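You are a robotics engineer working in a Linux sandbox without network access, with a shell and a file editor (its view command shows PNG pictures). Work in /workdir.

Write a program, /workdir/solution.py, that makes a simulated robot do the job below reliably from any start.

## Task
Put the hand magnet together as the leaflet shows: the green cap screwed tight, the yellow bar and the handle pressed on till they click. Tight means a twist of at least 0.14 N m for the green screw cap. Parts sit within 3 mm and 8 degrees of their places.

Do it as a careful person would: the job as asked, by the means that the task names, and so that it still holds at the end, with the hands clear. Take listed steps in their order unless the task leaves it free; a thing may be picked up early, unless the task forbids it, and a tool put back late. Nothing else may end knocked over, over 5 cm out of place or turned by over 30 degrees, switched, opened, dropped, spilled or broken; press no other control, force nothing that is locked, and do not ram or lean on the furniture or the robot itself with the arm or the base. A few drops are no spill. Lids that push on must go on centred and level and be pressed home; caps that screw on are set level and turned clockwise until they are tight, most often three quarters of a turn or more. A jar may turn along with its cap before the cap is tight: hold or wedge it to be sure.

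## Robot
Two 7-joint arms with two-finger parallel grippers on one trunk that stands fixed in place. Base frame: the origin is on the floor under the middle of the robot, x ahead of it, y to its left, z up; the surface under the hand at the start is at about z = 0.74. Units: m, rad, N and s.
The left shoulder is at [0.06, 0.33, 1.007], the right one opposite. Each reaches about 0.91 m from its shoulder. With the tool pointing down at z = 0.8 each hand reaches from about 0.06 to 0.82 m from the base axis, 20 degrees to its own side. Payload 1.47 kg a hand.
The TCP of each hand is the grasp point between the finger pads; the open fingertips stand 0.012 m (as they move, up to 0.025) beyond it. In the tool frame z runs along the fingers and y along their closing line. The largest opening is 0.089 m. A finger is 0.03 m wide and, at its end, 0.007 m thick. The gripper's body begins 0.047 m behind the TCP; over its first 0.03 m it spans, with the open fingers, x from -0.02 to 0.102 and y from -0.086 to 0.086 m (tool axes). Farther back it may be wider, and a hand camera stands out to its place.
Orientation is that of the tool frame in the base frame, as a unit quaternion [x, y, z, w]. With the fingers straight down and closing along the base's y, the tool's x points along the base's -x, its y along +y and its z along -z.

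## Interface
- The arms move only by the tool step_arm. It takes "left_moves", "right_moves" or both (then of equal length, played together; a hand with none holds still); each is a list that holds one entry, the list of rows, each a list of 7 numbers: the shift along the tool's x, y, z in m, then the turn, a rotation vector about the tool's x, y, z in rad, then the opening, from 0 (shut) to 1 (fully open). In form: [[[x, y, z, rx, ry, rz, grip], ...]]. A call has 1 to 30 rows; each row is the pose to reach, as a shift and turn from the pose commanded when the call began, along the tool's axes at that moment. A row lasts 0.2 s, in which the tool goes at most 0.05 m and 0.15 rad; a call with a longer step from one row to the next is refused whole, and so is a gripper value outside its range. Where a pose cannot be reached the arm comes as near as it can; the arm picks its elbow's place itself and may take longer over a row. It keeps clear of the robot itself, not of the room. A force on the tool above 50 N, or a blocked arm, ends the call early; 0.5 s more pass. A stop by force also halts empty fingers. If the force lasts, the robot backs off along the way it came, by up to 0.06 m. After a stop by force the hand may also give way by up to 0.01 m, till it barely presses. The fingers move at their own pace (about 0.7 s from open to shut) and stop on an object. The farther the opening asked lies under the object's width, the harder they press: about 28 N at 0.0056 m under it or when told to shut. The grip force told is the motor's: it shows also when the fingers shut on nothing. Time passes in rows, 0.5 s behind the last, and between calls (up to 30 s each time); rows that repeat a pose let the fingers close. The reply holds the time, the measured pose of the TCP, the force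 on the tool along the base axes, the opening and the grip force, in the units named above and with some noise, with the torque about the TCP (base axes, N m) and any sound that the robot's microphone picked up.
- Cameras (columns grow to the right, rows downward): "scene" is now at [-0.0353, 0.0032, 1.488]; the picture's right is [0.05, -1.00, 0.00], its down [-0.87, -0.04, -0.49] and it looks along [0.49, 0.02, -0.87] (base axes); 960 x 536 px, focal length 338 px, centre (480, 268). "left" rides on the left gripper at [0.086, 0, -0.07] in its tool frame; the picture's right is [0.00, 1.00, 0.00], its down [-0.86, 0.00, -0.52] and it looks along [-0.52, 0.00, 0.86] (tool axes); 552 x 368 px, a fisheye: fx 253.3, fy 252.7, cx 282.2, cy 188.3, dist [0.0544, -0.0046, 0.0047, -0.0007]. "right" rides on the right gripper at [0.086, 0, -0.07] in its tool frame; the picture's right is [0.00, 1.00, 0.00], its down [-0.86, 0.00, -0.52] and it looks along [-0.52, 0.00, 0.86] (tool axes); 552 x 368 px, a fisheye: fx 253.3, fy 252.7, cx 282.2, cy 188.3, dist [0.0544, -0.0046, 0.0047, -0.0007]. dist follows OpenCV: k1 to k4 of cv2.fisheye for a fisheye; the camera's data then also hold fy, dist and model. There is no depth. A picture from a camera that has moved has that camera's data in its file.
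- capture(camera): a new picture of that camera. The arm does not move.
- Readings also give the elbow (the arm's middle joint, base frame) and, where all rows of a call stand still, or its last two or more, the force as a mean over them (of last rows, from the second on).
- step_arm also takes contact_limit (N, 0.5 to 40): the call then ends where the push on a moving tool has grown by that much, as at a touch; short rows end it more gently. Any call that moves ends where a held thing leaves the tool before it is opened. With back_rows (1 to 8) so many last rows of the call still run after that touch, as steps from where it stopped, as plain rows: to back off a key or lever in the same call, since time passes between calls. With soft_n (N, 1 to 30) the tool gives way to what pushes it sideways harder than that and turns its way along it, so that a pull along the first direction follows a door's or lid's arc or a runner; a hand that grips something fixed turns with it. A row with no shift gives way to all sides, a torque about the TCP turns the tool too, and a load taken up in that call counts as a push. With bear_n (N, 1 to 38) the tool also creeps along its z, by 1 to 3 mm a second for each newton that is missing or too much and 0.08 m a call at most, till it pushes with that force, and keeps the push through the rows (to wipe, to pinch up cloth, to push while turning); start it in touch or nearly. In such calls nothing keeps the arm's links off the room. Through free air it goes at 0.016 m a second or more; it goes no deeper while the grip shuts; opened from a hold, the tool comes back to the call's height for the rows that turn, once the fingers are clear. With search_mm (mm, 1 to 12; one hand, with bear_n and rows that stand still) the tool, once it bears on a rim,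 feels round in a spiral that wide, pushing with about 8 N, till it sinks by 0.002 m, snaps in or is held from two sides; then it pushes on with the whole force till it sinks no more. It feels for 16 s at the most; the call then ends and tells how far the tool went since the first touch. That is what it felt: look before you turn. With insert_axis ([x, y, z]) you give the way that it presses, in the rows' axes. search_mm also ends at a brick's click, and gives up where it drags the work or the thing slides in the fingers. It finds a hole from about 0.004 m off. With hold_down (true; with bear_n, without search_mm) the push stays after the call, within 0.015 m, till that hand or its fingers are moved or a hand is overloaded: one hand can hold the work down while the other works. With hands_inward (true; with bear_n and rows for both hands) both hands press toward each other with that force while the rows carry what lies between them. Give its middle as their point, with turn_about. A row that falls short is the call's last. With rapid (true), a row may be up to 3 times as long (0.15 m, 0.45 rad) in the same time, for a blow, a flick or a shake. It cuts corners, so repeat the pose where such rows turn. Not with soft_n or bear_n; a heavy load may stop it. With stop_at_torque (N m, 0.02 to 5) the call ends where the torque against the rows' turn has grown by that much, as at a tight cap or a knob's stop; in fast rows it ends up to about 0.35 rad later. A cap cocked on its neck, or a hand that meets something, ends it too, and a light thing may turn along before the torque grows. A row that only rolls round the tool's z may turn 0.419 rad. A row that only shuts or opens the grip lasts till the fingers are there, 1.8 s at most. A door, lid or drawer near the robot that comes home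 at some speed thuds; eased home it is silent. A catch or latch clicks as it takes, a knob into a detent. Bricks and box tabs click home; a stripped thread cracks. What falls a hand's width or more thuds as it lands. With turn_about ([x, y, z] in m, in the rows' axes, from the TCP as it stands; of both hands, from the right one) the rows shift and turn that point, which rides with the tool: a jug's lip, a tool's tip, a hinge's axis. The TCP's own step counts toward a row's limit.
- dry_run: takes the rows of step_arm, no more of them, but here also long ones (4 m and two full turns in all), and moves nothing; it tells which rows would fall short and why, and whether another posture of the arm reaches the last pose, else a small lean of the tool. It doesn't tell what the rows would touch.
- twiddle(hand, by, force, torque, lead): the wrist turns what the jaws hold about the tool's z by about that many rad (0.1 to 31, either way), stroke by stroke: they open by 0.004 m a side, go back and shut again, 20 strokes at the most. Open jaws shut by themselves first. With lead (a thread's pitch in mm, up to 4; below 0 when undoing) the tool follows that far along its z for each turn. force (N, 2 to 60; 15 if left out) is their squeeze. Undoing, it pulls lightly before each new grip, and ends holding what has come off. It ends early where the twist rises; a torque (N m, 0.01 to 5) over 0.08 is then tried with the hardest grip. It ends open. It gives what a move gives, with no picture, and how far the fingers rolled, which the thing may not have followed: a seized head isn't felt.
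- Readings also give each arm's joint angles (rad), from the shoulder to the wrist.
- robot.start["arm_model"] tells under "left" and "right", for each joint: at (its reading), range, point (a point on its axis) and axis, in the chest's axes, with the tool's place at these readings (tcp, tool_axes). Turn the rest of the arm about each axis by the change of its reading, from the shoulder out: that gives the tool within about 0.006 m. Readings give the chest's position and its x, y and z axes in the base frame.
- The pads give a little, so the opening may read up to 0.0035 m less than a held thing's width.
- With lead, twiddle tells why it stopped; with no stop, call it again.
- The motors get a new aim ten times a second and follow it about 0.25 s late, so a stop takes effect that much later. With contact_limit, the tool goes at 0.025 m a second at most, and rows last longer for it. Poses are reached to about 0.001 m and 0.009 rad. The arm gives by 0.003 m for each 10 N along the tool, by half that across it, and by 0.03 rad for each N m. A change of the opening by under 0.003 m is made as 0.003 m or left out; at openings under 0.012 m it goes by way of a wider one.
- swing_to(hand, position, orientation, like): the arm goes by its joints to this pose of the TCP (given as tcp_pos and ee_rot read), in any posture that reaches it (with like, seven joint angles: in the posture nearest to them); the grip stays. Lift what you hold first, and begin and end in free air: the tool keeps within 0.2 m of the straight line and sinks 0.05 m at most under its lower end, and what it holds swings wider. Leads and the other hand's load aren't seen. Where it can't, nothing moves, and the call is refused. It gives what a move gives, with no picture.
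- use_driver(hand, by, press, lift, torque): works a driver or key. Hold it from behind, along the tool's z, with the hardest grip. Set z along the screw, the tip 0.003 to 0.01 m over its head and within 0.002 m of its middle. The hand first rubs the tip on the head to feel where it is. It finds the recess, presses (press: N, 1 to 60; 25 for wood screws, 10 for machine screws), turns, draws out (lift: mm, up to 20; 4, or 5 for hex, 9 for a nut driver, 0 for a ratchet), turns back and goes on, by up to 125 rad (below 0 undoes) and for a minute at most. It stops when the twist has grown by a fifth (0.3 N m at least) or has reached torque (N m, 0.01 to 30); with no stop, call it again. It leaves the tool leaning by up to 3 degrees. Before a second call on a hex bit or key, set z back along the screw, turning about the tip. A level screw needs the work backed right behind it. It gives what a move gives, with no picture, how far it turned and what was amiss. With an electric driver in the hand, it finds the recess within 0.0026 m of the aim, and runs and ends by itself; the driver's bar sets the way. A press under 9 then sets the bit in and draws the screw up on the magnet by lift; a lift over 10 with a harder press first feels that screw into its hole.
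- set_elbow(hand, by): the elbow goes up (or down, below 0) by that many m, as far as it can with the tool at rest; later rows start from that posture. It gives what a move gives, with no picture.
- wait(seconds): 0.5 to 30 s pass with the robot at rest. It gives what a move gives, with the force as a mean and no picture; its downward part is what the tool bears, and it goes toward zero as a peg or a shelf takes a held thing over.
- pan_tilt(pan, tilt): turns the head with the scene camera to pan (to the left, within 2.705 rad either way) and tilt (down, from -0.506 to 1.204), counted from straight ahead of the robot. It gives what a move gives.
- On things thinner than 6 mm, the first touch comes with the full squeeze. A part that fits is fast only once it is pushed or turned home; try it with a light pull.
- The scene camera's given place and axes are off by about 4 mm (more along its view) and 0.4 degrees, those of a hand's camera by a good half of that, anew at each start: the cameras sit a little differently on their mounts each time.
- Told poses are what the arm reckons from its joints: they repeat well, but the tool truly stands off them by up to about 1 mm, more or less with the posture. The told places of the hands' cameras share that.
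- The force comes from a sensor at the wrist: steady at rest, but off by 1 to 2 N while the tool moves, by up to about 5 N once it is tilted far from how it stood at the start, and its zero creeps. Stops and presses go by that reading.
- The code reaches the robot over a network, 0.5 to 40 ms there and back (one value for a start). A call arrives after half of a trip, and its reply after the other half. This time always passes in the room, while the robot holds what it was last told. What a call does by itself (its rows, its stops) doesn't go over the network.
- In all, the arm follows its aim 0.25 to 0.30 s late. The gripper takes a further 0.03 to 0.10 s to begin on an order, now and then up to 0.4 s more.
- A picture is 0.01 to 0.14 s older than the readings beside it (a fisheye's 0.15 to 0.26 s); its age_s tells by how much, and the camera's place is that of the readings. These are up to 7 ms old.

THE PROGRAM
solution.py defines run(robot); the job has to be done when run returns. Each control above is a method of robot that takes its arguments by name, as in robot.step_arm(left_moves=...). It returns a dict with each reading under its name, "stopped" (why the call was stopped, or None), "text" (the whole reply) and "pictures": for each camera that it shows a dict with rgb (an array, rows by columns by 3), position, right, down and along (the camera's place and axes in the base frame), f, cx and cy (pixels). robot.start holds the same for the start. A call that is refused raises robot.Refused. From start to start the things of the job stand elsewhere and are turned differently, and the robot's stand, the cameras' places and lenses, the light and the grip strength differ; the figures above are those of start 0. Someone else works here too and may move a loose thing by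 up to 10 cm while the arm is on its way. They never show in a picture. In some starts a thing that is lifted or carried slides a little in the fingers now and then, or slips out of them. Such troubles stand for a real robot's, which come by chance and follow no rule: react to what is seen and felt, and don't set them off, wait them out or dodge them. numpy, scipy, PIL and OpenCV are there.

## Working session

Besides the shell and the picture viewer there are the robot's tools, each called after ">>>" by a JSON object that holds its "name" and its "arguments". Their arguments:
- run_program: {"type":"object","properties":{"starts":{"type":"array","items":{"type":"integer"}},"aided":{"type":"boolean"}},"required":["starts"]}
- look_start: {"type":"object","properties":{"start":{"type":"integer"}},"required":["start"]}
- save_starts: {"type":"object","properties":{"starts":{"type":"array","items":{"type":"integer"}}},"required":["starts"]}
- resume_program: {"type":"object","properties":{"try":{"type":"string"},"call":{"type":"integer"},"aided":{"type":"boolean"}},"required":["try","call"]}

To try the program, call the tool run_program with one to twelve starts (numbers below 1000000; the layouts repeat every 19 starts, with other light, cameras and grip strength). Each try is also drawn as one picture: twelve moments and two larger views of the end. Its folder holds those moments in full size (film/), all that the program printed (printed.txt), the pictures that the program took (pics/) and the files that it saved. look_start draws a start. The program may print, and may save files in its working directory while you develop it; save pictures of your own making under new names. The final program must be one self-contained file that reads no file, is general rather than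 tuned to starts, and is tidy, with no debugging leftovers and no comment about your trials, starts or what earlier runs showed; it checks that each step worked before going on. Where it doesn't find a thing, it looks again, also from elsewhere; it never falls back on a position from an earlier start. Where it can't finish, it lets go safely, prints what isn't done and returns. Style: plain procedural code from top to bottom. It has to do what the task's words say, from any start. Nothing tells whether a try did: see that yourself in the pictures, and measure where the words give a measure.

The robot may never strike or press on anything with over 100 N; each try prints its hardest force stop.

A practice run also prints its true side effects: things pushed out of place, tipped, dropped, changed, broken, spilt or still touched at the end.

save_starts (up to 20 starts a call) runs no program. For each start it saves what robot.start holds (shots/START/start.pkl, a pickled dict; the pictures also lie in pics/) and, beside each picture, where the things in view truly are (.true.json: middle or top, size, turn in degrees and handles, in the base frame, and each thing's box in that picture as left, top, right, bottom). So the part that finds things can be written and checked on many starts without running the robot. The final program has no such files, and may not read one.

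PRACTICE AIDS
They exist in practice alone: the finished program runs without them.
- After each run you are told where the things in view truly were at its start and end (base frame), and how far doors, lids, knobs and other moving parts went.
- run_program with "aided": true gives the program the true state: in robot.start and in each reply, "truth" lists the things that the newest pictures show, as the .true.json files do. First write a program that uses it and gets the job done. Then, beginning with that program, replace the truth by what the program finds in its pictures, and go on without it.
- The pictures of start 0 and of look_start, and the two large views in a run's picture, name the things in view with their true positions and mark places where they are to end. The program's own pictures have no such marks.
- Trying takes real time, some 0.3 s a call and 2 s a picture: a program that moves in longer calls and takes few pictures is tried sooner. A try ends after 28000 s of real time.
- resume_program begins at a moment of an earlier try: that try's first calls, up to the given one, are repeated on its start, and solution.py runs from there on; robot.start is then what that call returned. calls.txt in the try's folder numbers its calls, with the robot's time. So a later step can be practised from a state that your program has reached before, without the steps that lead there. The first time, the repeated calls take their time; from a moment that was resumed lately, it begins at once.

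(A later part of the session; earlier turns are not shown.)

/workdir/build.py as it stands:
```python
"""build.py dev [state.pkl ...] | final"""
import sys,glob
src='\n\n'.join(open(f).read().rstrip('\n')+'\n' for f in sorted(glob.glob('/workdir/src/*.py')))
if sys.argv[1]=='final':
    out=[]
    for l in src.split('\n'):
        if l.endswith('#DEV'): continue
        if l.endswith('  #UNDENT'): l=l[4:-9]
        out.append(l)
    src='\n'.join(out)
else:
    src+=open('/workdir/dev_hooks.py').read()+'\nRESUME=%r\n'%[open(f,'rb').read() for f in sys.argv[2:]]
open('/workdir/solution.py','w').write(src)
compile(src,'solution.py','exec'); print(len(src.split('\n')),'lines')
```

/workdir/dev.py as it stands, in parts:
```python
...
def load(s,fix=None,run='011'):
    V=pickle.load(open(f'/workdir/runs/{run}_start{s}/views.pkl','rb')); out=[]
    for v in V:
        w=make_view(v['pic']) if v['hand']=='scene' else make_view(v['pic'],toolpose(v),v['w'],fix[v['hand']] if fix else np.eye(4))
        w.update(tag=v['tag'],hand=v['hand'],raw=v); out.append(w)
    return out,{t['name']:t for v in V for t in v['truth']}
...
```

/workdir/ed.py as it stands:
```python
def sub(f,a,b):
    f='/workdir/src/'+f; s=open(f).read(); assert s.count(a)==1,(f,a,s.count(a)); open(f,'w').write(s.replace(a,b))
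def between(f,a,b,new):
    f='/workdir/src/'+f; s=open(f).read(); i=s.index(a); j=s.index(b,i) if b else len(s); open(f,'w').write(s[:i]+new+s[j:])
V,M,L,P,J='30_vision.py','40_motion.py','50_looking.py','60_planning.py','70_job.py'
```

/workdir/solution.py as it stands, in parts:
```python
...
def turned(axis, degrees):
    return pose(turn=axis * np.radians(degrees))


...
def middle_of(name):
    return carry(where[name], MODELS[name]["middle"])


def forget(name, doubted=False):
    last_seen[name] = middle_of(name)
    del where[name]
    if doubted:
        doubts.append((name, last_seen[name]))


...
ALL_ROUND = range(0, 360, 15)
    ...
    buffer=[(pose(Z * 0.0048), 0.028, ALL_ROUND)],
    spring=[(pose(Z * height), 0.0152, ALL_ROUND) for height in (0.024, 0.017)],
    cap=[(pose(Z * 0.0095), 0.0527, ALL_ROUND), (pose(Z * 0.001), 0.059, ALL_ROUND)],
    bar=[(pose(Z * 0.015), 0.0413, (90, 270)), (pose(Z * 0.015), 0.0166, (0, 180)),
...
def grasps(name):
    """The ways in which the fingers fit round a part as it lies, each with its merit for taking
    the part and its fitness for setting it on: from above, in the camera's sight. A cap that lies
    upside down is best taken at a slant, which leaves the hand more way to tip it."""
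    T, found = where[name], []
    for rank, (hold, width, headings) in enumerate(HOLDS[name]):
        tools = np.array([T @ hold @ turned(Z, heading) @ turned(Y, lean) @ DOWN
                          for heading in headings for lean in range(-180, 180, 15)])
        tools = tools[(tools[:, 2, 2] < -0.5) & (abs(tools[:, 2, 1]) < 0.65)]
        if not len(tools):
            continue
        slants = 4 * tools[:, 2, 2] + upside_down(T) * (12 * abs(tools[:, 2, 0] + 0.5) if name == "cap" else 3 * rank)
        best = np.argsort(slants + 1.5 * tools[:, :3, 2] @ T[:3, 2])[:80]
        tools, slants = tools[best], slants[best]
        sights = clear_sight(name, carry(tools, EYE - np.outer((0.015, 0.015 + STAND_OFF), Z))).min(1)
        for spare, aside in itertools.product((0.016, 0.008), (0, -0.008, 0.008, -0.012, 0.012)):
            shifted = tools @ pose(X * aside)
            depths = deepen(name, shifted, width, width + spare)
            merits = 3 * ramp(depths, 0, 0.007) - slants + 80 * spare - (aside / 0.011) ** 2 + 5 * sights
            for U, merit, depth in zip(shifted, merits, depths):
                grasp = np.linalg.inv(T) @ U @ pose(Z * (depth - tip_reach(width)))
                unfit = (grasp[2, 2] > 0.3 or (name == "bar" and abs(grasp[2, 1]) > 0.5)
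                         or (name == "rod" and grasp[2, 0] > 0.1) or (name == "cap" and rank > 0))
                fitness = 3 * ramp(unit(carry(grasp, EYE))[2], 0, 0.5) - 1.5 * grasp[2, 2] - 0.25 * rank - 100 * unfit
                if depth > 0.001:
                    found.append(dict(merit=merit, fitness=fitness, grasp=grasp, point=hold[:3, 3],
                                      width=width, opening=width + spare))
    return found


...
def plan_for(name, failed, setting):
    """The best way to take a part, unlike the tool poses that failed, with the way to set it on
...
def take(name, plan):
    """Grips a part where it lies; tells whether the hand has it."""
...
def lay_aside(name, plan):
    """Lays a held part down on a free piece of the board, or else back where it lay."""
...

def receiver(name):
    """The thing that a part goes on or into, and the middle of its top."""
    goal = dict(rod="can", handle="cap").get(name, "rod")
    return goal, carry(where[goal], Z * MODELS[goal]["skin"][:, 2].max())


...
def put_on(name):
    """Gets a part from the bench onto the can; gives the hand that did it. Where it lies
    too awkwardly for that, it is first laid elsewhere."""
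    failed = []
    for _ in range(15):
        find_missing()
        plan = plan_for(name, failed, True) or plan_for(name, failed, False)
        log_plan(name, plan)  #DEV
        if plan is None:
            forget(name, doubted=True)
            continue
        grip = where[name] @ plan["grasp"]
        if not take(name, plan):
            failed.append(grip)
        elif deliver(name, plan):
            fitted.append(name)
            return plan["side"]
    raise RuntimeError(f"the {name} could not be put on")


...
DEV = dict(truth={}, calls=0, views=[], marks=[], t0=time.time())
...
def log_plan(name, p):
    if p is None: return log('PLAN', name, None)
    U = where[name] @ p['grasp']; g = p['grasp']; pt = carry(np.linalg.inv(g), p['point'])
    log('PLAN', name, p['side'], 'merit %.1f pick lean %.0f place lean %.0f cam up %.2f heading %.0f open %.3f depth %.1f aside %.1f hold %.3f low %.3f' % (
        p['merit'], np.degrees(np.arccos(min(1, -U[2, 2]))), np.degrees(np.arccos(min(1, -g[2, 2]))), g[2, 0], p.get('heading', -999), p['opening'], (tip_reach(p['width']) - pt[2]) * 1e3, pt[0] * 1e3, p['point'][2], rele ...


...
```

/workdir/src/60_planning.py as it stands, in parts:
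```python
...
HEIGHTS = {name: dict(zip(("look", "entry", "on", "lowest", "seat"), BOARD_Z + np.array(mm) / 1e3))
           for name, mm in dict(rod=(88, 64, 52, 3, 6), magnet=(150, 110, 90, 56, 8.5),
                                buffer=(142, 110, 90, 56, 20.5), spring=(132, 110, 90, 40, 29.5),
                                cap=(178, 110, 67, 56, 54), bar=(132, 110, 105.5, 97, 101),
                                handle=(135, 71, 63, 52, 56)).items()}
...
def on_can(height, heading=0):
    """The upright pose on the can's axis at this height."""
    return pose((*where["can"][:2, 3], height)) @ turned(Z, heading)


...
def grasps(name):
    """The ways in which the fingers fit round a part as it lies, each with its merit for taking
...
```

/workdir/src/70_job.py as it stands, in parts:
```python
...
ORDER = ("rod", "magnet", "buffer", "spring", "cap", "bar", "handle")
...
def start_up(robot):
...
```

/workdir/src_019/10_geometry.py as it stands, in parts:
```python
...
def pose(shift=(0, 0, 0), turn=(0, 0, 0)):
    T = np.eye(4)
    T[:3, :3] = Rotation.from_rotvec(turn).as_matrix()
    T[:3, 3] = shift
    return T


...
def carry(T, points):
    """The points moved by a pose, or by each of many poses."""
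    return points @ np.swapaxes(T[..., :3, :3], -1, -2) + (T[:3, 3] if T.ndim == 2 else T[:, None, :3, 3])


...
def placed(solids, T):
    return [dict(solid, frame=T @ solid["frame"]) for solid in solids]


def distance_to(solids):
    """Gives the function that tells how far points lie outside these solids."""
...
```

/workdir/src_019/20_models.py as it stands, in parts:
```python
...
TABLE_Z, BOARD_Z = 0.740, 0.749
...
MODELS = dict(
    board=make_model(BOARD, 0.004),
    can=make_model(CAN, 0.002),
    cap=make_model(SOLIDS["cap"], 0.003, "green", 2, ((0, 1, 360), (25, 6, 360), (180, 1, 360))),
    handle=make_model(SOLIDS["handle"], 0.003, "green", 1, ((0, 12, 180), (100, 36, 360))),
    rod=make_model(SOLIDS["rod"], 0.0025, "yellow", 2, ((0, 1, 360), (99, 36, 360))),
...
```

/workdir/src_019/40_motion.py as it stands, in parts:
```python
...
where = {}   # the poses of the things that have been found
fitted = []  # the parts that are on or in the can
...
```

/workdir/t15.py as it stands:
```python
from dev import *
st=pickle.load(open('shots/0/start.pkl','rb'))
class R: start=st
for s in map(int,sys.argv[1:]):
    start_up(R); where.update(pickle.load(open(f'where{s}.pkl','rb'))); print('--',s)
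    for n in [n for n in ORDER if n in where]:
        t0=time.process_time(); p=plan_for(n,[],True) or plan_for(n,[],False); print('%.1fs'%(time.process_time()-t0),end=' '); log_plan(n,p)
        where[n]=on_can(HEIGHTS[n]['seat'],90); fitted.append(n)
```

```bash
cd /workdir && export OMP_NUM_THREADS=1 && cat > t27.py <<'EOF'
from dev import *
st=pickle.load(open('shots/0/start.pkl','rb'))
class R: start=st
start_up(R); where.update(pickle.load(open('where4.pkl','rb')))
for n in ORDER[:5]:
    where[n]=on_can(HEIGHTS[n]['seat'],90); fitted.append(n)
n='bar'
where[n]=pose((*(where['board'][:2,3]+(-.03,.1)),BOARD_Z))@[r for r in MODELS[n]['rests'] if r[2,2]<-.9][0]
for o in where:
    if o!=n: print(o, distance_to(placed(MODELS[o]['solids'],where[o]))(carry(where[n],MODELS[n]['skin'])).min(), where[o][:3,3]-where['board'][:3,3])
g=grasps(n); print(len(g))
for p in g[:30]: U=where[n]@p['grasp']; print(p['merit'],p['width'],p['opening'],U[:3,2],U[:3,3]-where['board'][:3,3])
EOF
python t27.py
```

```text
board -0.00069996715 [0. 0. 0.]
can 0.076537855 [0.03 0.   0.  ]
cap 0.083110236 [0.03 0.   0.05]
handle 0.016286569 [-0.08  0.11  0.03]
rod 0.08053785 [0.03 0.   0.01]
magnet 0.08053785 [0.03 0.   0.01]
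buffer 0.086307436 [0.03 0.   0.02]
spring 0.09403313 [0.03 0.   0.03]
4
6.033136870467764 0.0413 0.057300000000000004 [ 0. -0. -1.] [-0.03  0.11  0.03]
10.418486382567984 0.0413 0.057300000000000004 [ 0. -0. -1.] [-0.03  0.11  0.03]
6.054293895261153 0.0413 0.049300000000000004 [ 0. -0. -1.] [-0.03  0.11  0.03]
10.439643407361373 0.0413 0.049300000000000004 [ 0. -0. -1.] [-0.03  0.11  0.03]
```

```bash
cd /workdir && export OMP_NUM_THREADS=1 && cat > e1.py <<'EOF'
from ed import *
sub(P,'''    spring=[(pose(Z * height), 0.0152, ALL_ROUND) for height in (0.024, 0.017)],
''','''    spring=[(pose(Z * 0.024), 0.0152, ALL_ROUND), (pose(Z * 0.017), 0.0152, ALL_ROUND),
            (pose(Z * 0.0167) @ turned(X, 90), 0.033, (0, 180))],
''')
sub(P,'(name == "bar" and abs(grasp[2, 1]) > 0.5)','(name != "handle" and abs(grasp[2, 1]) > 0.5)')
sub(J,'''def receiver(name):''','''def make_room(name):
    """Lays aside the nearest loose part beside one that the hand can't get at; failing that,
    it doubts what it saw."""
    gaps = {other: distance_to(placed(MODELS[other]["solids"], where[other]))(middle_of(name)[None])[0]
            for other in ORDER if other not in (name, *fitted)}
    for other in sorted(gaps, key=gaps.get):
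        plan = gaps[other] < 0.08 and plan_for(other, [], False)
        if plan:
            log_plan(other, plan)  #DEV
            if take(other, plan):
                lay_aside(other, plan)
            return
    forget(name, doubted=True)


def receiver(name):''')
sub(J,'''        if plan is None:
            forget(name, doubted=True)
            continue
''','''        if plan is None:
            make_room(name)
            continue
''')
EOF
python e1.py; python t15.py 2 | cut -c1-150;  python build.py dev && echo "FLIP = ('cap', 'bar')" >> solution.py
```

```text
-- 2
2.2s PLAN rod left merit 21.7 pick lean 0 place lean 0 cam up -0.00 heading 300 open 0.024 depth 12.0 aside -0.0 hold 0.094 low 0.752 [ 0.52 -0.27  0.
1.1s PLAN magnet left merit 19.4 pick lean 0 place lean 0 cam up -0.00 heading 375 open 0.054 depth 3.6 aside 0.0 hold 0.006 low 0.812 [ 0.13 -0.16 -0
1.5s PLAN buffer right merit 19.2 pick lean 0 place lean 0 cam up -0.00 heading 255 open 0.044 depth 3.8 aside -0.0 hold 0.005 low 0.814 [ 0.96  0.1  
2.0s PLAN spring left merit 20.1 pick lean 0 place lean 0 cam up -0.00 heading 300 open 0.031 depth 12.0 aside -8.0 hold 0.024 low 0.804 [ 0.63  0.3  
2.1s PLAN cap right merit 21.6 pick lean 0 place lean 0 cam up -0.00 heading 300 open 0.069 depth 7.1 aside 0.0 hold 0.009 low 0.805 [ 0.48  0.18 -0.0
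1.5s PLAN bar left merit 19.1 pick lean 15 place lean 75 cam up 0.97 heading 150 open 0.057 depth 4.5 aside 8.0 hold 0.015 low 0.846 [ 0.46 -0.14 -0.0
1.8s PLAN handle left merit 17.9 pick lean 2 place lean 100 cam up 0.00 heading 405 open 0.033 depth 7.4 aside -0.0 hold 0.105 low 0.801 [0.73 0.34 0.
1552 lines
```

>>> {"name": "run_program", "arguments": {"starts": [48,49,50,51,52,53,54,55,56,39], "aided": true}}

```text
start 48: the program ran to its end; ended at 4546 s after 2473 calls; force stops 0; side effects: none; picture: runs/020_start48/film.png
truly, at the start (base frame, m): brass pull rod middle [0.457, 0.284, 0.801], turned -73.0 degrees; ring magnet middle [0.571, 0.328, 0.755], turned -26.0 degrees; buffer ring middle [0.442, 0.147, 0.753], turned 12.0 degrees; return spring middle [0.543, 0.031, 0.765], turned 134.0 degrees; green screw cap middle [0.551, -0.068, 0.757], turned -39.0 degrees; yellow release bar middle [0.526, 0.176, 0.757], turned -148.0 degrees; bow handle middle [0.427, 0.048, 0.764], turned 29.0 degrees; magnet can middle [0.59, 0.08, 0.782], turned -90.0 degrees; magnet work board middle [0.56, 0.08, 0.754], turned -90.0 degrees
truly, at the end (base frame, m): brass pull rod middle [0.59, 0.081, 0.807], turned -100.0 degrees; green screw cap middle [0.435, 0.308, 0.756], turned -139.0 degrees; yellow release bar middle [0.526, 0.175, 0.757], turned -148.0 degrees; bow handle middle [0.427, 0.048, 0.764], turned 29.0 degrees
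Not done: cap, bar, handle (the cap could not be put on).

start 49: the program ran to its end; ended at 4900 s after 2646 calls; force stops 0; side effects: none; picture: runs/020_start49/film.png
truly, at the start (base frame, m): brass pull rod middle [0.438, 0.291, 0.751], turned 173.0 degrees; ring magnet middle [0.446, 0.13, 0.755], turned 104.0 degrees; buffer ring middle [0.366, -0.191, 0.753], turned -147.0 degrees; return spring middle [0.314, 0.135, 0.765], turned 59.0 degrees; green screw cap middle [0.299, 0.012, 0.757], turned 75.0 degrees; yellow release bar middle [0.271, -0.216, 0.751], turned 61.0 degrees; bow handle middle [0.33, -0.34, 0.764], turned -138.0 degrees; magnet can middle [0.44, -0.07, 0.782], turned -90.0 degrees; magnet work board middle [0.41, -0.07, 0.754], turned -90.0 degrees; hand magnet leaflet middle [0.661, -0.14, 0.873], turned -91.0 degrees
truly, at the end (base frame, m): brass pull rod middle [0.44, -0.07, 0.807], turned 175.0 degrees; return spring middle [0.441, -0.07, 0.795], turned 21.0 degrees; green screw cap middle [0.514, 0.105, 0.757], turned 42.0 degrees; yellow release bar middle [0.27, -0.216, 0.751], turned 62.0 degrees; bow handle middle [0.33, -0.34, 0.764], turned -138.0 degrees; bright steel tab middle [0.575, -0.531, 0.764], turned -90.0 degrees; black plastic sleeve middle [0.575, -0.567, 0.761], turned -90.0 degrees; rusty reject tab middle [0.575, -0.603, 0.764], turned -90.0 degrees; bright steel tab middle [0.575, -0.639, 0.764], turned -90.0 degrees
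Not done: cap, bar, handle (the cap could not be put on).

start 50: the program did not end by itself; ended at 3849 s after 2140 calls; force stops 0; side effects: none; picture: runs/020_start50/film.png
truly, at the start (base frame, m): brass pull rod middle [0.51, -0.001, 0.801], turned 103.0 degrees; ring magnet middle [0.377, 0.236, 0.751], turned -3.0 degrees; buffer ring middle [0.539, 0.349, 0.753], turned -80.0 degrees; return spring middle [0.413, 0.038, 0.765], turned 0.0 degrees; green screw cap middle [0.566, -0.096, 0.757], turned 97.0 degrees; yellow release bar middle [0.36, 0.072, 0.748], turned -3.0 degrees; bow handle middle [0.411, -0.151, 0.764], turned -102.0 degrees; magnet can middle [0.54, 0.08, 0.782], turned -90.0 degrees; magnet work board middle [0.51, 0.08, 0.754], turned -90.0 degrees
truly, at the end (base frame, m): brass pull rod middle [0.54, 0.079, 0.807], turned 114.0 degrees; ring magnet middle [0.539, 0.079, 0.764], turned -138.0 degrees; buffer ring middle [0.54, 0.079, 0.774], turned -103.0 degrees; return spring middle [0.54, 0.078, 0.795], turned 96.0 degrees; green screw cap middle [0.507, -0.076, 0.757], turned 56.0 degrees; yellow release bar middle [0.36, 0.072, 0.748], turned -3.0 degrees; bow handle middle [0.411, -0.151, 0.764], turned -102.0 degrees; magnet can middle [0.54, 0.079, 0.782], turned -90.0 degrees; magnet work board middle [0.51, 0.079, 0.754], turned -90.0 degrees; hand magnet leaflet middle [0.806, -0.003, 0.873], turned -75.0 degrees

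start 51: the program ran to its end; ended at 4835 s after 2580 calls; force stops 0; side effects: none; picture: runs/020_start51/film.png
truly, at the start (base frame, m): brass pull rod middle [0.441, 0.184, 0.801], turned -70.0 degrees; ring magnet middle [0.461, 0.281, 0.755], turned 88.0 degrees; buffer ring middle [0.469, -0.079, 0.753], turned 177.0 degrees; return spring middle [0.41, 0.261, 0.765], turned 169.0 degrees; green screw cap middle [0.571, -0.2, 0.757], turned 54.0 degrees; yellow release bar middle [0.419, -0.116, 0.757], turned -117.0 degrees; bow handle middle [0.578, -0.053, 0.773], turned 148.0 degrees; magnet can middle [0.54, 0.03, 0.782], turned -90.0 degrees; magnet work board middle [0.51, 0.03, 0.754], turned -90.0 degrees; bright steel tab middle [0.675, -0.431, 0.764], turned -90.0 degrees
truly, at the end (base frame, m): brass pull rod middle [0.54, 0.031, 0.807], turned -71.0 degrees; ring magnet middle [0.54, 0.031, 0.764], turned 58.0 degrees; buffer ring middle [0.54, 0.031, 0.774], turned 174.0 degrees; return spring middle [0.541, 0.032, 0.795], turned 176.0 degrees; green screw cap middle [0.593, -0.197, 0.757], turned -37.0 degrees; yellow release bar middle [0.419, -0.116, 0.757], turned -117.0 degrees; bow handle middle [0.578, -0.053, 0.773], turned 148.0 degrees
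Not done: cap, bar, handle (the cap could not be put on).

start 52: the program ran to its end; ended at 5880 s after 3121 calls; force stops 0; side effects: none; picture: runs/020_start52/film.png
truly, at the start (base frame, m): brass pull rod middle [0.534, 0.381, 0.792], turned 65.0 degrees; ring magnet middle [0.426, 0.098, 0.755], turned 84.0 degrees; buffer ring middle [0.569, 0.008, 0.753], turned -96.0 degrees; return spring middle [0.536, 0.129, 0.765], turned 115.0 degrees; green screw cap middle [0.496, -0.215, 0.754], turned -88.0 degrees; yellow release bar middle [0.406, 0.032, 0.757], turned 111.0 degrees; bow handle middle [0.422, -0.083, 0.769], turned 178.0 degrees; magnet can middle [0.54, 0.08, 0.782], turned -90.0 degrees; magnet work board middle [0.51, 0.08, 0.754], turned -90.0 degrees
truly, at the end (base frame, m): brass pull rod middle [0.54, 0.08, 0.807], turned 25.0 degrees; ring magnet middle [0.539, 0.08, 0.764], turned 41.0 degrees; buffer ring middle [0.54, 0.08, 0.774], turned -61.0 degrees; return spring middle [0.538, 0.081, 0.795], turned 24.0 degrees; green screw cap middle [0.569, -0.079, 0.757], turned -33.0 degrees; yellow release bar middle [0.406, 0.032, 0.757], turned 111.0 degrees; bow handle middle [0.422, -0.083, 0.769], turned 178.0 degrees
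Not done: cap, bar, handle (the cap could not be put on).

start 53: the program ran to its end; ended at 4427 s after 2451 calls; force stops 0; side effects: none; picture: runs/020_start53/film.png
truly, at the start (base frame, m): brass pull rod middle [0.587, 0.151, 0.801], turned 119.0 degrees; ring magnet middle [0.495, 0.28, 0.755], turned -175.0 degrees; buffer ring middle [0.436, -0.059, 0.751], turned -68.0 degrees; return spring middle [0.399, -0.012, 0.756], turned -176.0 degrees; green screw cap middle [0.589, -0.054, 0.757], turned -112.0 degrees; yellow release bar middle [0.489, -0.122, 0.757], turned -134.0 degrees; bow handle middle [0.531, -0.209, 0.764], turned 127.0 degrees; magnet can middle [0.59, 0.08, 0.782], turned -90.0 degrees; magnet work board middle [0.56, 0.08, 0.754], turned -90.0 degrees
truly, at the end (base frame, m): brass pull rod middle [0.591, 0.081, 0.807], turned 106.0 degrees; return spring middle [0.59, 0.08, 0.795], turned -87.0 degrees; green screw cap middle [0.621, 0.352, 0.757], turned 60.0 degrees; yellow release bar middle [0.489, -0.122, 0.757], turned -134.0 degrees; bow handle middle [0.531, -0.208, 0.764], turned 127.0 degrees
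Not done: cap, bar, handle (the cap could not be put on).

start 54: the program ran to its end; ended at 6218 s after 3236 calls; force stops 0; side effects: none; picture: runs/020_start54/film.png
truly, at the start (base frame, m): brass pull rod middle [0.411, 0.169, 0.792], turned 105.0 degrees; ring magnet middle [0.622, 0.254, 0.755], turned 1.0 degrees; buffer ring middle [0.474, 0.132, 0.753], turned 21.0 degrees; return spring middle [0.517, -0.247, 0.765], turned 139.0 degrees; green screw cap middle [0.62, -0.168, 0.757], turned 33.0 degrees; yellow release bar middle [0.454, -0.173, 0.757], turned 121.0 degrees; bow handle middle [0.458, -0.057, 0.769], turned 178.0 degrees; magnet can middle [0.59, 0.03, 0.782], turned -90.0 degrees; magnet work board middle [0.56, 0.03, 0.754], turned -90.0 degrees
truly, at the end (base frame, m): brass pull rod middle [0.59, 0.03, 0.807], turned 96.0 degrees; return spring middle [0.589, 0.03, 0.795], turned -103.0 degrees; green screw cap middle [0.528, -0.157, 0.764], turned -13.0 degrees; yellow release bar middle [0.453, -0.173, 0.757], turned 120.0 degrees; bow handle middle [0.458, -0.057, 0.769], turned 177.0 degrees
Not done: cap, bar, handle (the cap could not be put on).

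start 55: the program ran to its end; ended at 3519 s after 1886 calls; force stops 1, the hardest at 88 N; side effects: none; picture: runs/020_start55/film.png
truly, at the start (base frame, m): brass pull rod middle [0.253, 0.161, 0.792], turned 40.0 degrees; ring magnet middle [0.321, 0.131, 0.755], turned 128.0 degrees; buffer ring middle [0.31, 0.038, 0.753], turned -124.0 degrees; return spring middle [0.416, -0.058, 0.765], turned 27.0 degrees; green screw cap middle [0.298, -0.175, 0.757], turned 138.0 degrees; yellow release bar middle [0.467, 0.203, 0.761], turned -166.0 degrees; bow handle middle [0.44, -0.164, 0.764], turned 172.0 degrees; magnet can middle [0.44, 0.08, 0.782], turned -90.0 degrees; magnet work board middle [0.41, 0.08, 0.754], turned -90.0 degrees; bright steel tab middle [0.575, -0.381, 0.764], turned -90.0 degrees; black plastic sleeve middle [0.575, -0.417, 0.761], turned -90.0 degrees; black plastic sleeve middle [0.625, -0.399, 0.761], turned -90.0 degrees; rusty reject tab middle [0.575, -0.453, 0.764], turned -90.0 degrees; hand magnet leaflet middle [0.727, 0.027, 0.873], turned -105.0 degrees; bright steel tab middle [0.625, -0.435, 0.764], turned -90.0 degrees; bright steel tab middle [0.575, -0.489, 0.764], turned -90.0 degrees
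truly, at the end (base frame, m): 
Not done: cap, bar, handle (the cap is nowhere to be seen).

start 56: the program ran to its end; ended at 4829 s after 2650 calls; force stops 1, the hardest at 65 N; side effects: none; picture: runs/020_start56/film.png
truly, at the start (base frame, m): brass pull rod middle [0.335, 0.286, 0.801], turned 19.0 degrees; ring magnet middle [0.327, 0.143, 0.755], turned 86.0 degrees; buffer ring middle [0.256, 0.174, 0.744], turned 109.0 degrees; return spring middle [0.452, 0.003, 0.765], turned 20.0 degrees; green screw cap middle [0.278, 0.027, 0.754], turned -85.0 degrees; yellow release bar middle [0.446, -0.145, 0.757], turned 45.0 degrees; bow handle middle [0.452, -0.065, 0.769], turned 172.0 degrees; magnet can middle [0.44, 0.08, 0.782], turned -90.0 degrees; magnet work board middle [0.41, 0.08, 0.754], turned -90.0 degrees; hand magnet leaflet middle [0.736, 0.095, 0.873], turned -97.0 degrees
truly, at the end (base frame, m): brass pull rod middle [0.44, 0.081, 0.807], turned 30.0 degrees; return spring middle [0.44, 0.08, 0.795], turned -17.0 degrees; green screw cap middle [0.542, 0.316, 0.754], turned 153.0 degrees; yellow release bar middle [0.446, -0.145, 0.757], turned 45.0 degrees; bow handle middle [0.452, -0.065, 0.769], turned 172.0 degrees; bright steel tab middle [0.575, -0.489, 0.764], turned -90.0 degrees; rusty reject tab middle [0.575, -0.453, 0.764], turned -90.0 degrees; blue pack middle [0.58, -0.62, 0.755], turned -90.0 degrees
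Not done: cap, bar, handle (the cap could not be put on).

start 39: the program ran to its end; ended at 1006 s after 593 calls; force stops 0; side effects: none; picture: runs/020_start39/film.png
truly, at the start (base frame, m): brass pull rod middle [0.253, 0.193, 0.745], turned -144.0 degrees; ring magnet middle [0.41, 0.321, 0.755], turned 16.0 degrees; buffer ring middle [0.506, 0.304, 0.753], turned -158.0 degrees; return spring middle [0.477, 0.186, 0.765], turned -144.0 degrees; green screw cap middle [0.336, 0.024, 0.756], turned 44.0 degrees; yellow release bar middle [0.361, -0.126, 0.757], turned -109.0 degrees; bow handle middle [0.501, -0.076, 0.769], turned -171.0 degrees; magnet can middle [0.49, 0.08, 0.782], turned -90.0 degrees; magnet work board middle [0.46, 0.08, 0.754], turned -90.0 degrees; hand magnet leaflet middle [0.768, -0.006, 0.873], turned -102.0 degrees
truly, at the end (base frame, m): brass pull rod middle [0.492, 0.078, 0.807], turned -109.0 degrees; green screw cap middle [0.492, 0.079, 0.811], turned 8.0 degrees; yellow release bar middle [0.493, 0.078, 0.86], turned -90.0 degrees; bow handle middle [0.492, 0.079, 0.862], turned 90.0 degrees
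```

```bash
cd /workdir; python digest.py 020 | grep -v "ROD@\|MAGNET@\|BUFFER@\|SPRING@" | cut -c1-700
```

```text
--- 39 layout 1
   s:cap.77 s:han.71 s:rod.71 s:bar.65 s:mag.80 s:buf.81 s:spr.34
   FLIPCAP@192 [l 32/45 aside] s:cap.71 [l 32/45 aside] s:cap.41 s:cap.68 s:cap.72 [l 32/45 aside] there.41 s:cap.72 [l 32/45 aside] notflipped_cap
   CAP@311 s:cap.72 [l 0/15] hand0.34/0.61 replan2 t806 sit.65 cap815.1/0.9 TQ cap811.6/1.0
   FLIPBAR@390 [r 0/90 aside] s:bar.63 flipped_bar
   BAR@425 [r 0/180 aside] s:bar.63 [l 0/90] t852 sit.56 h-88 h0 SNAP17
   HANDLE@506 [r 3/100] STOP(in row 4 (right hand): the held thing left the tool; the commanded pos) LOST s:han.70 [r 3/100] t817 t805 sit.69 h-29 h-1 SNAP24 END1267s
--- 48 layout 10
   s:cap.79 s:han.67 s:rod.71 s:bar.65 s:mag.84 s:buf.74 s:spr.74
   FLIPCAP@141 [r 30/30 aside] s:cap.52 s:cap.70 s:cap.50 s:cap.52 s:cap.59 s:cap.49 s:cap.57 s:cap.63 s:cap.51 s:cap.51 flipped_cap
   CAP@301 [r 30/150 aside] there.27 s:cap.50 s:cap.70 s:cap.51 s:cap.48 s:cap.61 s:cap.50 s:cap.55 s:cap.58 s:cap.64 s:cap.38 s:cap.39 s:cap.71 [l 27/165 aside] there.41 there.42 s:cap.55 s:cap.56 s:cap.70 s:cap.52 s:cap.40 s:cap.53 s:cap.46 s:cap.65 s:cap.53 s:cap.54 [l 13/15] there.36 there.29 s:cap.52 s:cap.55 s:cap.67 s:cap.52 s:cap.65 s:cap.52 s:cap.45 s:cap.47 s:cap.63 s:cap.54 s:cap.53 [l 4/15] there.32 there.29 s:cap.54 s:cap.56 s:cap.64 s:cap.52 s:cap.38 s:cap.53 s:cap.45 s:cap.64 s:cap.52 s:cap.53 [l 9/15] there.33 there.27 s:cap.51 s:cap.56 s:cap.66 s:cap.53 s:cap.38 s:cap.36 s:cap.46 s:cap.65 s:cap.52 s:cap.52 [l 13/15] there.44 there.34 THUD s:cap.23 s:cap.55 s:cap.66 s:cap.53 
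--- 49 layout 11
   s:cap.82 s:han.66 s:rod.72 s:bar.73 s:mag.88 s:buf.84 s:spr.71
   FLIPCAP@145 [l 30/30 aside] s:cap.54 s:cap.56 s:cap.55 s:cap.58 s:cap.53 s:cap.63 s:cap.52 s:cap.55 s:cap.55 [l 29/45 aside] there.29 s:cap.52 s:cap.56 s:cap.55 s:cap.56 s:cap.53 s:cap.64 s:cap.53 s:cap.56 s:cap.54 [l 28/45 aside] there.28 s:cap.53 s:cap.56 s:cap.53 s:cap.56 s:cap.52 s:cap.50 s:cap.56 s:cap.53 [l 27/45 aside] there.26 notflipped_cap
   CAP@549 s:cap.53 s:cap.56 s:cap.52 s:cap.49 s:cap.54 s:cap.61 s:cap.52 s:cap.56 s:cap.53 [l 5/15] there.36 there.28 s:cap.54 s:cap.50 s:cap.59 s:cap.48 s:cap.54 s:cap.61 s:cap.54 s:cap.54 s:cap.53 [l 5/15] there.40 there.30 s:cap.53 s:cap.56 s:cap.51 s:cap.49 s:cap.53 s:cap.50 s:cap.38 s:cap.53 [r 2/15] there.35 there.27 s:cap.53 s:cap.48 s:cap.55 s:cap.57 s:cap.54 s:cap.47 s:cap.54 s:cap.52 [l 1/15] there.40 there.27 s:cap.54 s:cap.48 s:cap.51 s:cap.50 s:cap.52 s:cap.61 s:cap.53 s:cap.55 s:cap.30 s:cap.55 [l 19/0] there.28 s:cap.53 s:cap.57 s:cap.51 s:cap.58 s:cap.53 s:cap.65 s:cap.54 s:cap.52 s:cap.54 [l 17/0] there.32 there.27 s:cap.52 s:cap.56 s:cap.56 s:cap.59 s:cap.54 s:cap.58 s:cap
--- 50 layout 12
   s:cap.84 s:han.25 s:rod.85 s:bar.68 s:mag.85 s:buf.76 s:spr.69
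   FLIPCAP@175 [r 30/30 aside] s:cap.56 s:cap.51 s:cap.57 s:cap.66 s:cap.54 s:cap.55 s:cap.66 s:cap.54 s:cap.55 s:cap.55 [l 28/45 aside] there.25 s:cap.54 s:cap.59 s:cap.53 s:cap.67 s:cap.55 s:cap.37 s:cap.64 s:cap.54 s:cap.58 s:cap.55 [l 29/45 aside] there.29 s:cap.53 s:cap.53 s:cap.53 s:cap.66 s:cap.55 s:cap.44 s:cap.65 s:cap.54 s:cap.56 s:cap.53 [l 29/45 aside] there.27 notflipped_cap
   CAP@660 s:cap.55 s:cap.54 s:cap.56 s:cap.67 s:cap.53 s:cap.54 s:cap.63 s:cap.55 s:cap.53 s:cap.54 [r 1/15] there.39 there.28 s:cap.55 s:cap.53 s:cap.57 s:cap.67 s:cap.55 s:cap.59 s:cap.65 s:cap.53 s:cap.56 s:cap.54 [r 3/15] there.40 there.28 s:cap.55 s:cap.53 s:cap.53 s:cap.67 s:cap.54 s:cap.43 s:cap.63 s:cap.53 s:cap.57 s:cap.54 [r 13/15] there.41 there.34 s:cap.56 s:cap.64 s:cap.53 s:cap.51 s:cap.66 s:cap.53 s:cap.64 s:cap.53 s:cap.66 s:cap.54 s:cap.54 s:cap.56 [l 5/15] there.36 there.30 s:cap.53 s:cap.66 s:cap.55 s:cap.50 s:cap.66 s:cap.54 s:cap.60 s:cap.66 s:cap.55 s:cap.57 s:cap.53 [r 2/15] there.38 there.30 s:cap.55 s:cap.72 s:cap.54 s:cap.51 s:cap.66 s:cap.54 s:cap.60 s:cap.66 s:ca
--- 51 layout 13
   s:cap.74 s:han.61 s:rod.74 s:bar.57 s:mag.82 s:buf.91 s:spr.61
   FLIPCAP@143 [r 30/30 aside] s:cap.50 s:cap.40 s:cap.54 s:cap.61 s:cap.51 s:cap.21 s:cap.52 s:cap.55 s:cap.49 [l 33/15 aside] there.29 s:cap.40 s:cap.36 s:cap.54 s:cap.65 s:cap.51 s:cap.20 s:cap.55 s:cap.56 s:cap.51 [l 31/15 aside] there.27 s:cap.51 s:cap.43 s:cap.54 s:cap.59 s:cap.20 s:cap.54 s:cap.59 s:cap.50 [l 29/45 aside] there.24 notflipped_cap
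   CAP@562 s:cap.50 s:cap.40 s:cap.54 s:cap.65 s:cap.50 s:cap.21 s:cap.56 s:cap.55 s:cap.50 [r 2/15] there.32 there.25 s:cap.50 s:cap.42 s:cap.55 s:cap.61 s:cap.50 s:cap.15 s:cap.54 s:cap.58 s:cap.49 [r 13/15] there.40 there.30 s:cap.48 s:cap.43 s:cap.55 s:cap.60 s:cap.22 s:cap.61 s:cap.51 s:cap.58 s:cap.50 [l 8/15] there.31 there.30 s:cap.50 s:cap.45 s:cap.54 s:cap.61 s:cap.50 s:cap.17 s:cap.56 s:cap.56 s:cap.51 [r 13/15] there.32 there.21 s:cap.51 s:cap.38 s:cap.54 s:cap.55 s:cap.27 s:cap.52 s:cap.55 s:cap.50 [r 13/15] there.37 there.29 s:cap.50 s:cap.44 s:cap.55 s:cap.61 s:cap.51 s:cap.13 s:cap.45 s:cap.56 s:cap.51 [r 9/15] there.33 there.26 s:cap.50 s:cap.42 s:cap.55 s:cap.57 s:cap.22 s:
--- 52 layout 14
   s:cap.78 s:han.69 s:rod.83 s:bar.64 s:mag.90 s:buf.92 s:spr.69
   FLIPCAP@165 [r 26/15 aside] there.02 s:cap.77 [r 30/30 aside] s:cap.57 s:cap.54 s:cap.54 s:cap.74 s:cap.54 s:cap.67 s:cap.55 s:cap.63 s:cap.56 s:cap.66 s:cap.53 s:cap.56 [l 27/45 aside] there.26 s:cap.56 s:cap.41 s:cap.54 s:cap.73 s:cap.30 s:cap.70 s:cap.41 s:cap.64 s:cap.56 s:cap.61 s:cap.55 s:cap.56 [r 29/45 aside] there.27 notflipped_cap
   CAP@563 s:cap.55 s:cap.63 s:cap.56 s:cap.54 s:cap.73 s:cap.53 s:cap.69 s:cap.53 s:cap.55 s:cap.60 s:cap.56 s:cap.56 [l 8/15] there.36 there.26 s:cap.55 s:cap.40 s:cap.55 s:cap.61 s:cap.55 s:cap.71 s:cap.56 s:cap.64 s:cap.55 s:cap.62 s:cap.54 s:cap.56 [r 12/15] there.35 there.32 s:cap.56 s:cap.52 s:cap.52 s:cap.74 s:cap.58 s:cap.69 s:cap.56 s:cap.59 s:cap.68 s:cap.56 s:cap.56 [l 13/15] there.39 there.34 s:cap.54 s:cap.71 s:cap.56 s:cap.55 s:cap.72 s:cap.56 s:cap.68 s:cap.53 s:cap.65 s:cap.56 s:cap.68 s:cap.56 s:cap.52 [r 12/15] there.32 there.31 s:cap.56 s:cap.59 s:cap.55 s:cap.75 s:cap.55 s:cap.71 s:cap.32 s:cap.65 s:cap.53 s:cap.68 s:cap.54 s:cap.56 [r 13/0]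 there.35 there.27 s:cap.51 s:
--- 53 layout 15
   s:cap.75 s:han.63 s:rod.63 s:bar.62 s:mag.75 s:buf.78 s:spr.39
   FLIPCAP@171 [l 30/30 aside] s:cap.52 s:cap.53 s:cap.64 s:cap.53 s:cap.54 s:cap.52 s:cap.21 s:cap.49 s:cap.54 [l 31/15 aside] there.27 s:cap.53 s:cap.50 s:cap.66 s:cap.52 s:cap.33 s:cap.49 s:cap.23 s:cap.30 s:cap.53 [l 30/15 aside] there.20 s:cap.53 s:cap.53 s:cap.48 s:cap.53 s:cap.52 s:cap.15 s:cap.49 s:cap.54 [l 29/45 aside] there.25 notflipped_cap
   CAP@567 s:cap.54 s:cap.51 s:cap.65 s:cap.53 s:cap.48 s:cap.49 s:cap.21 s:cap.51 s:cap.52 [l 16/0] there.42 there.34 s:cap.54 s:cap.52 s:cap.64 s:cap.52 s:cap.48 s:cap.54 s:cap.30 s:cap.54 s:cap.54 [l 2/15] there.34 there.24 s:cap.52 s:cap.53 s:cap.27 s:cap.53 s:cap.52 s:cap.37 s:cap.56 s:cap.52 [l 12/15] there.33 there.28 s:cap.52 s:cap.51 s:cap.69 s:cap.53 s:cap.33 s:cap.52 s:cap.24 s:cap.56 s:cap.51 [l 12/15] there.33 there.34 s:cap.52 s:cap.34 s:cap.36 s:cap.54 s:cap.51 s:cap.19 s:cap.54 s:cap.52 [l 12/30] there.39 there.25 s:cap.50 s:cap.53 s:cap.34 s:cap.52 s:cap.46 s:cap.22 s:cap.57 s:cap.53 [l 18/0] there.43 there.30 s:cap.50 s:cap.54 s:cap.43 s:cap.54 s:cap.52 s:cap.13 s:cap.56 s:
--- 54 layout 16
   s:cap.78 s:han.62 s:rod.82 s:bar.48 s:mag.88 s:buf.85 s:spr.58
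   FLIPCAP@161 [r 30/30 aside] s:cap.47 s:cap.75 s:cap.46 s:cap.53 s:cap.64 s:cap.48 s:cap.69 s:cap.48 s:cap.60 s:cap.64 s:cap.48 s:cap.48 [r 33/45 aside] there.19 s:cap.48 s:cap.73 s:cap.48 s:cap.53 s:cap.64 s:cap.48 s:cap.70 s:cap.47 s:cap.61 s:cap.44 s:cap.66 s:cap.48 s:cap.45 [r 27/30 aside] there.29 s:cap.47 s:cap.75 s:cap.47 s:cap.53 s:cap.64 s:cap.48 s:cap.74 s:cap.47 s:cap.60 s:cap.65 s:cap.48 s:cap.45 s:cap.73 flipped_cap
   CAP@715 [r 30/150 aside] there.23 s:cap.47 s:cap.76 s:cap.46 s:cap.54 s:cap.64 s:cap.48 s:cap.75 s:cap.46 s:cap.60 s:cap.65 s:cap.47 s:cap.45 s:cap.75 [r 30/150 aside] there.40 s:cap.45 s:cap.76 s:cap.45 s:cap.53 s:cap.63 s:cap.47 s:cap.73 s:cap.46 s:cap.59 s:cap.65 s:cap.48 s:cap.46 [r 10/0] there.34 there.28 s:cap.47 s:cap.74 s:cap.48 s:cap.53 s:cap.63 s:cap.48 s:cap.67 s:cap.45 s:cap.59 s:cap.65 s:cap.48 s:cap.47 [r 12/0] there.37 there.29 s:cap.47 s:cap.74 s:cap.47 s:cap.53 s:cap.64 s:cap.48 s:cap.74 s:cap.45 s:cap.60 s:cap.65 s:cap.47 s:cap.45 [l 4/15] there.35 there.22 s:cap.46 s:cap.75 s:cap.44 s:cap.53 s:cap.64 s:cap.47 s:cap.71 s:cap.46 s:cap.58 s:cap.64 s:cap.48 s:cap.48 [r 12/0
--- 55 layout 17
   s:cap.78 s:han.70 s:rod.83 s:bar.73 s:mag.88 s:buf.82 s:spr.35
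   FLIPCAP@169 [r 30/30 aside] REFUSED REFUSED REFUSED REFUSED s:cap.74 [r 30/30 aside] REFUSED STOP(in row 4 (right hand): the arm was blocked (forearm on something outsi) s:cap.75 [r 30/30 aside] REFUSED s:cap.54 s:cap.61 s:cap.51 s:cap.54 s:cap.66 s:cap.52 s:cap.68 s:cap.52 s:cap.52 s:cap.58 s:cap.55 [l 28/45 aside] there.29 notflipped_cap
   CAP@445 s:cap.44 s:cap.60 s:cap.54 s:cap.64 s:cap.52 s:cap.63 s:cap.52 s:cap.52 s:cap.58 s:cap.49 [r 30/150 aside] STOP((right hand): the force on the tool passed its limit at 88 N (the read) s:cap.48 s:cap.63 s:cap.47 s:cap.42 s:cap.53 s:cap.22 s:cap.29 s:cap.48 s:cap.44 s:cap.64 [l 31/135 aside] nb:han.18 s:cap.36 s:han.37 s:cap.74 s:han.37 s:cap.56 s:han.44 s:cap.74 s:han.66 s:han.44 s:han.53 [l 0/0] goal.23 t816 goal.22 t816 goal.23 t816 goal.22 t816 goal.23 t816 goal.23 t817 goal.26 t817 goal.25 t816 goal.25 t816 goal.28 t816 goal.24 t816 goal.24 t816 goal.23 t816 goal.23 t816 s:cap.50 s:cap.72 s:cap.49 s:cap.60 s:cap.53 s:cap.55 s:cap.36 s:cap.35 s:cap.54 [l 0/0] goal.23 t816 goal.2
--- 56 layout 18
   s:cap.75 s:han.67 s:rod.82 s:bar.35 s:mag.81 s:buf.79 s:spr.65
   FLIPCAP@231 [l 32/45 aside] there.10 s:cap.76 [l 30/30 aside] s:cap.53 s:cap.53 s:cap.67 s:cap.51 s:cap.48 s:cap.53 s:cap.00 s:cap.47 s:cap.54 [l 30/45 aside] there.29 s:cap.53 s:cap.53 s:cap.66 s:cap.51 s:cap.52 s:cap.56 s:cap.00 s:cap.46 s:cap.53 [r 31/15 aside] there.29 notflipped_cap
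   CAP@529 s:cap.48 s:cap.55 s:cap.67 s:cap.49 s:cap.51 s:cap.54 s:cap.00 s:cap.47 s:cap.52 [r 18/0] there.41 there.35 STOP(in row 2 (right hand): the held thing left the tool; the commanded pos) s:cap.55 s:cap.55 s:cap.44 s:cap.48 s:cap.44 s:cap.00 s:cap.52 s:cap.55 [l 9/15] there.34 there.31 s:cap.54 s:cap.55 s:cap.57 s:cap.52 s:cap.60 s:cap.00 s:cap.32 s:cap.54 [r 13/15] there.37 there.33 s:cap.50 s:cap.56 s:cap.67 s:cap.54 s:cap.50 s:cap.57 s:cap.00 s:cap.49 s:cap.26 s:cap.53 [r 30/150 aside] STOP(in row 8 (right hand): the force on the tool passed its limit at 65 N ) s:cap.53 s:cap.55 s:cap.66 s:cap.54 s:cap.57 s:cap.49 s:cap.00 s:cap.46 s:cap.54 [r 18/0] there.43 there.32 s:cap.51 s:ca
```

```bash
cd /workdir && sed -n '/===== flipcap/,$p' runs/020_start48/log.txt | grep -v "^    #\|^  view\|neighb" | cut -c1-170 | head -50
```

```text
===== flipcap after call 141
PLAN cap right merit 13.4 pick lean 30 place lean 30 cam up -0.50 heading -999 open 0.069 depth 6.9 aside 12.0 hold 0.009 low 0.805 [ 0.73  0.6  -0.03  1.69 -0.55  1.09 -
there 0.68 cap [552.9 -68.8 757.6] tilt 0.2 yaw -126.9 ERR [ 1.9 -0.8  0.6] true tilt 0 yaw -39.0
there 0.58 cap [552.7 -67.9 757.9] tilt 0.3 yaw -126.9 ERR [1.7 0.1 0.9] true tilt 0 yaw -39.0
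search 0.52 cap [ 496.7 -117.1  758.4] tilt 173.5 yaw 0.2 ERR [ 2.7 -0.1 -3.6] true tilt 169 yaw 87.0
search 0.70 cap [ 497.2 -113.8  763.5] tilt 167.7 yaw 92.4 ERR [3.2 3.2 1.5] true tilt 169 yaw 87.0
search 0.50 cap [ 496.8 -117.3  759.4] tilt 176.0 yaw -2.8 ERR [ 2.8 -0.3 -2.6] true tilt 169 yaw 87.0
search 0.52 cap [ 496.7 -117.8  758.9] tilt 172.9 yaw -5.3 ERR [ 2.7 -0.8 -3.1] true tilt 169 yaw 87.0
search 0.59 cap [ 496.9 -117.6  760.2] tilt 175.6 yaw 3.3 ERR [ 2.9 -0.6 -1.8] true tilt 169 yaw 87.0
search 0.49 cap [ 494.9 -103.   773.8] tilt 26.9 yaw 6.9 ERR [ 0.9 14.  11.8] true tilt 169 yaw 87.0
search 0.57 cap [ 496.8 -116.5  761. ] tilt 167.6 yaw -2.4 ERR [ 2.8  0.5 -1. ] true tilt 169 yaw 87.0
search 0.63 cap [ 495.2 -119.1  760.1] tilt 168.4 yaw 89.5 ERR [ 1.2 -2.1 -1.9] true tilt 169 yaw 87.0
search 0.51 cap [ 496.7 -117.3  759.1] tilt 176.7 yaw -8.0 ERR [ 2.7 -0.3 -2.9] true tilt 169 yaw 87.0
search 0.51 cap [ 496.6 -117.3  758.6] tilt 180.0 yaw 52.9 ERR [ 2.6 -0.3 -3.4] true tilt 169 yaw 87.0
NOTE flipped cap
===== cap after call 301 real 636s
PLAN cap right merit 14.6 pick lean 30 place lean 150 cam up 0.50 heading -999 open 0.075 depth 7.8 aside 0.0 hold 0.001 low 0.864 [0.27 0.62 0.   1.62 0.32 1.34 0.52] No
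there 0.27 cap [ 498.6 -117.9  759.4] tilt 180.0 yaw 52.9 ERR [ 4.6 -0.9 -2.6] true tilt 169 yaw 87.0
search 0.50 cap [ 496.7 -117.4  759.3] tilt 176.5 yaw -8.0 ERR [ 2.7 -0.4 -2.7] true tilt 169 yaw 87.0
search 0.70 cap [ 497.1 -114.6  763.8] tilt 167.2 yaw 86.3 ERR [3.1 2.4 1.8] true tilt 169 yaw 87.0
search 0.51 cap [ 496.7 -117.   758.3] tilt 174.2 yaw 0.2 ERR [ 2.7  0.  -3.7] true tilt 169 yaw 87.0
search 0.48 cap [ 493.3 -116.6  763.1] tilt 11.9 yaw 122.1 ERR [-0.7  0.4  1.1] true tilt 169 yaw 87.0
search 0.61 cap [ 496.7 -116.6  762.4] tilt 169.4 yaw 98.9 ERR [2.7 0.4 0.4] true tilt 169 yaw 87.0
search 0.50 cap [ 496.8 -117.5  759.3] tilt 175.9 yaw -7.9 ERR [ 2.8 -0.5 -2.7] true tilt 169 yaw 87.0
search 0.55 cap [ 496.1 -106.6  772.6] tilt 26.0 yaw -5.3 ERR [ 2.1 10.4 10.6] true tilt 169 yaw 87.0
search 0.58 cap [ 496.8 -116.5  760.9] tilt 168.2 yaw -2.4 ERR [ 2.8  0.5 -1.1] true tilt 169 yaw 87.0
search 0.64 cap [ 495.3 -119.1  760.3] tilt 168.4 yaw 88.1 ERR [ 1.3 -2.1 -1.7] true tilt 169 yaw 87.0
search 0.38 cap [ 496.7 -116.6  769.6] tilt 12.3 yaw 177.5 ERR [2.7 0.4 7.6] true tilt 169 yaw 87.0
search 0.39 cap [ 494.4 -114.1  761.3] tilt 14.2 yaw 57.3 ERR [ 0.4  2.9 -0.7] true tilt 169 yaw 87.0
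search 0.71 cap [ 497.  -115.8  762.7] tilt 167.8 yaw 87.3 ERR [3.  1.2 0.7] true tilt 169 yaw 87.0
PLAN cap left merit 14.1 pick lean 27 place lean 165 cam up 0.26 heading -999 open 0.075 depth 12.0 aside 0.0 hold 0.001 low 0.864 [ 0.89  0.49  0.    1.93 -0.76  0.52 -1
there 0.41 cap [ 501.  -117.2  761.2] tilt 168.1 yaw 87.2 ERR [ 7.  -0.2 -0.8] true tilt 169 yaw 87.0
there 0.42 cap [ 498.5 -116.   762.8] tilt 168.5 yaw 87.2 ERR [4.5 1.  0.8] true tilt 169 yaw 87.0
search 0.55 cap [501.3 251.1 766.2] tilt 17.2 yaw 123.1 ERR [2.3 0.1 9.2] true tilt 180 yaw 179.0
search 0.56 cap [500.7 248.8 765.6] tilt 18.9 yaw 62.8 ERR [ 1.7 -2.2  8.6] true tilt 180 yaw 179.0
search 0.70 cap [498.2 256.3 754.1] tilt 180.0 yaw 3.7 ERR [-0.8  5.3 -2.9] true tilt 180 yaw 179.0
search 0.52 cap [499.  248.9 766.2] tilt 17.1 yaw -52.7 ERR [ 0.  -2.1  9.2] true tilt 180 yaw 179.0
search 0.40 cap [496.4 251.3 757.4] tilt 6.7 yaw 4.9 ERR [-2.6  0.3  0.4] true tilt 180 yaw 179.0
search 0.53 cap [496.6 249.6 757.5] tilt 4.5 yaw -4.4 ERR [-2.4 -1.4  0.5] true tilt 180 yaw 179.0
search 0.46 cap [501.6 246.9 765.4] tilt 18.0 yaw -175.2 ERR [ 2.6 -4.1  8.4] true tilt 180 yaw 179.0
search 0.65 cap [498.2 252.1 755.6] tilt 180.0 yaw 35.0 ERR [-0.8  1.1 -1.4] true tilt 180 yaw 179.0
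search 0.53 cap [500.3 248.8 766.7] tilt 18.8 yaw 56.6 ERR [ 1.3 -2.2  9.7] true tilt 180 yaw 179.0
search 0.54 cap [501.1 251.7 766.5] tilt 18.8 yaw 127.5 ERR [2.1 0.7 9.5] true tilt 180 yaw 179.0
PLAN cap left merit 21.4 pick lean 13 place lean 15 cam up -0.26 heading 120 open 0.069 depth 9.2 aside 0.0 hold 0.009 low 0.805 [ 0.25  0.33 -0.07  2.01  0.    1.02 -1.5
there 0.36 cap [501.1 249.9 766.9] tilt 18.8 yaw 127.5 ERR [ 2.1 -1.1  9.9] true tilt 180 yaw 179.0
there 0.29 cap [501.1 249.1 766.8] tilt 18.7 yaw 127.5 ERR [ 2.1 -1.9  9.8] true tilt 180 yaw 179.0
search 0.52 cap [499.  248.9 766.4] tilt 16.7 yaw -52.9 ERR [-0.  -2.1  9.4] true tilt 180 yaw 179.0
search 0.55 cap [501.1 250.  766. ] tilt 16.6 yaw 64.5 ERR [ 2.1 -1.   9. ] true tilt 180 yaw 179.0
search 0.67 cap [498.2 256.6 753.5] tilt 180.0 yaw -8.5 ERR [-0.8  5.6 -3.5] true tilt 180 yaw 179.0
search 0.52 cap [500.3 248.7 766.7] tilt 19.2 yaw 61.6 ERR [ 1.3 -2.3  9.7] true tilt 180 yaw 179.0
```

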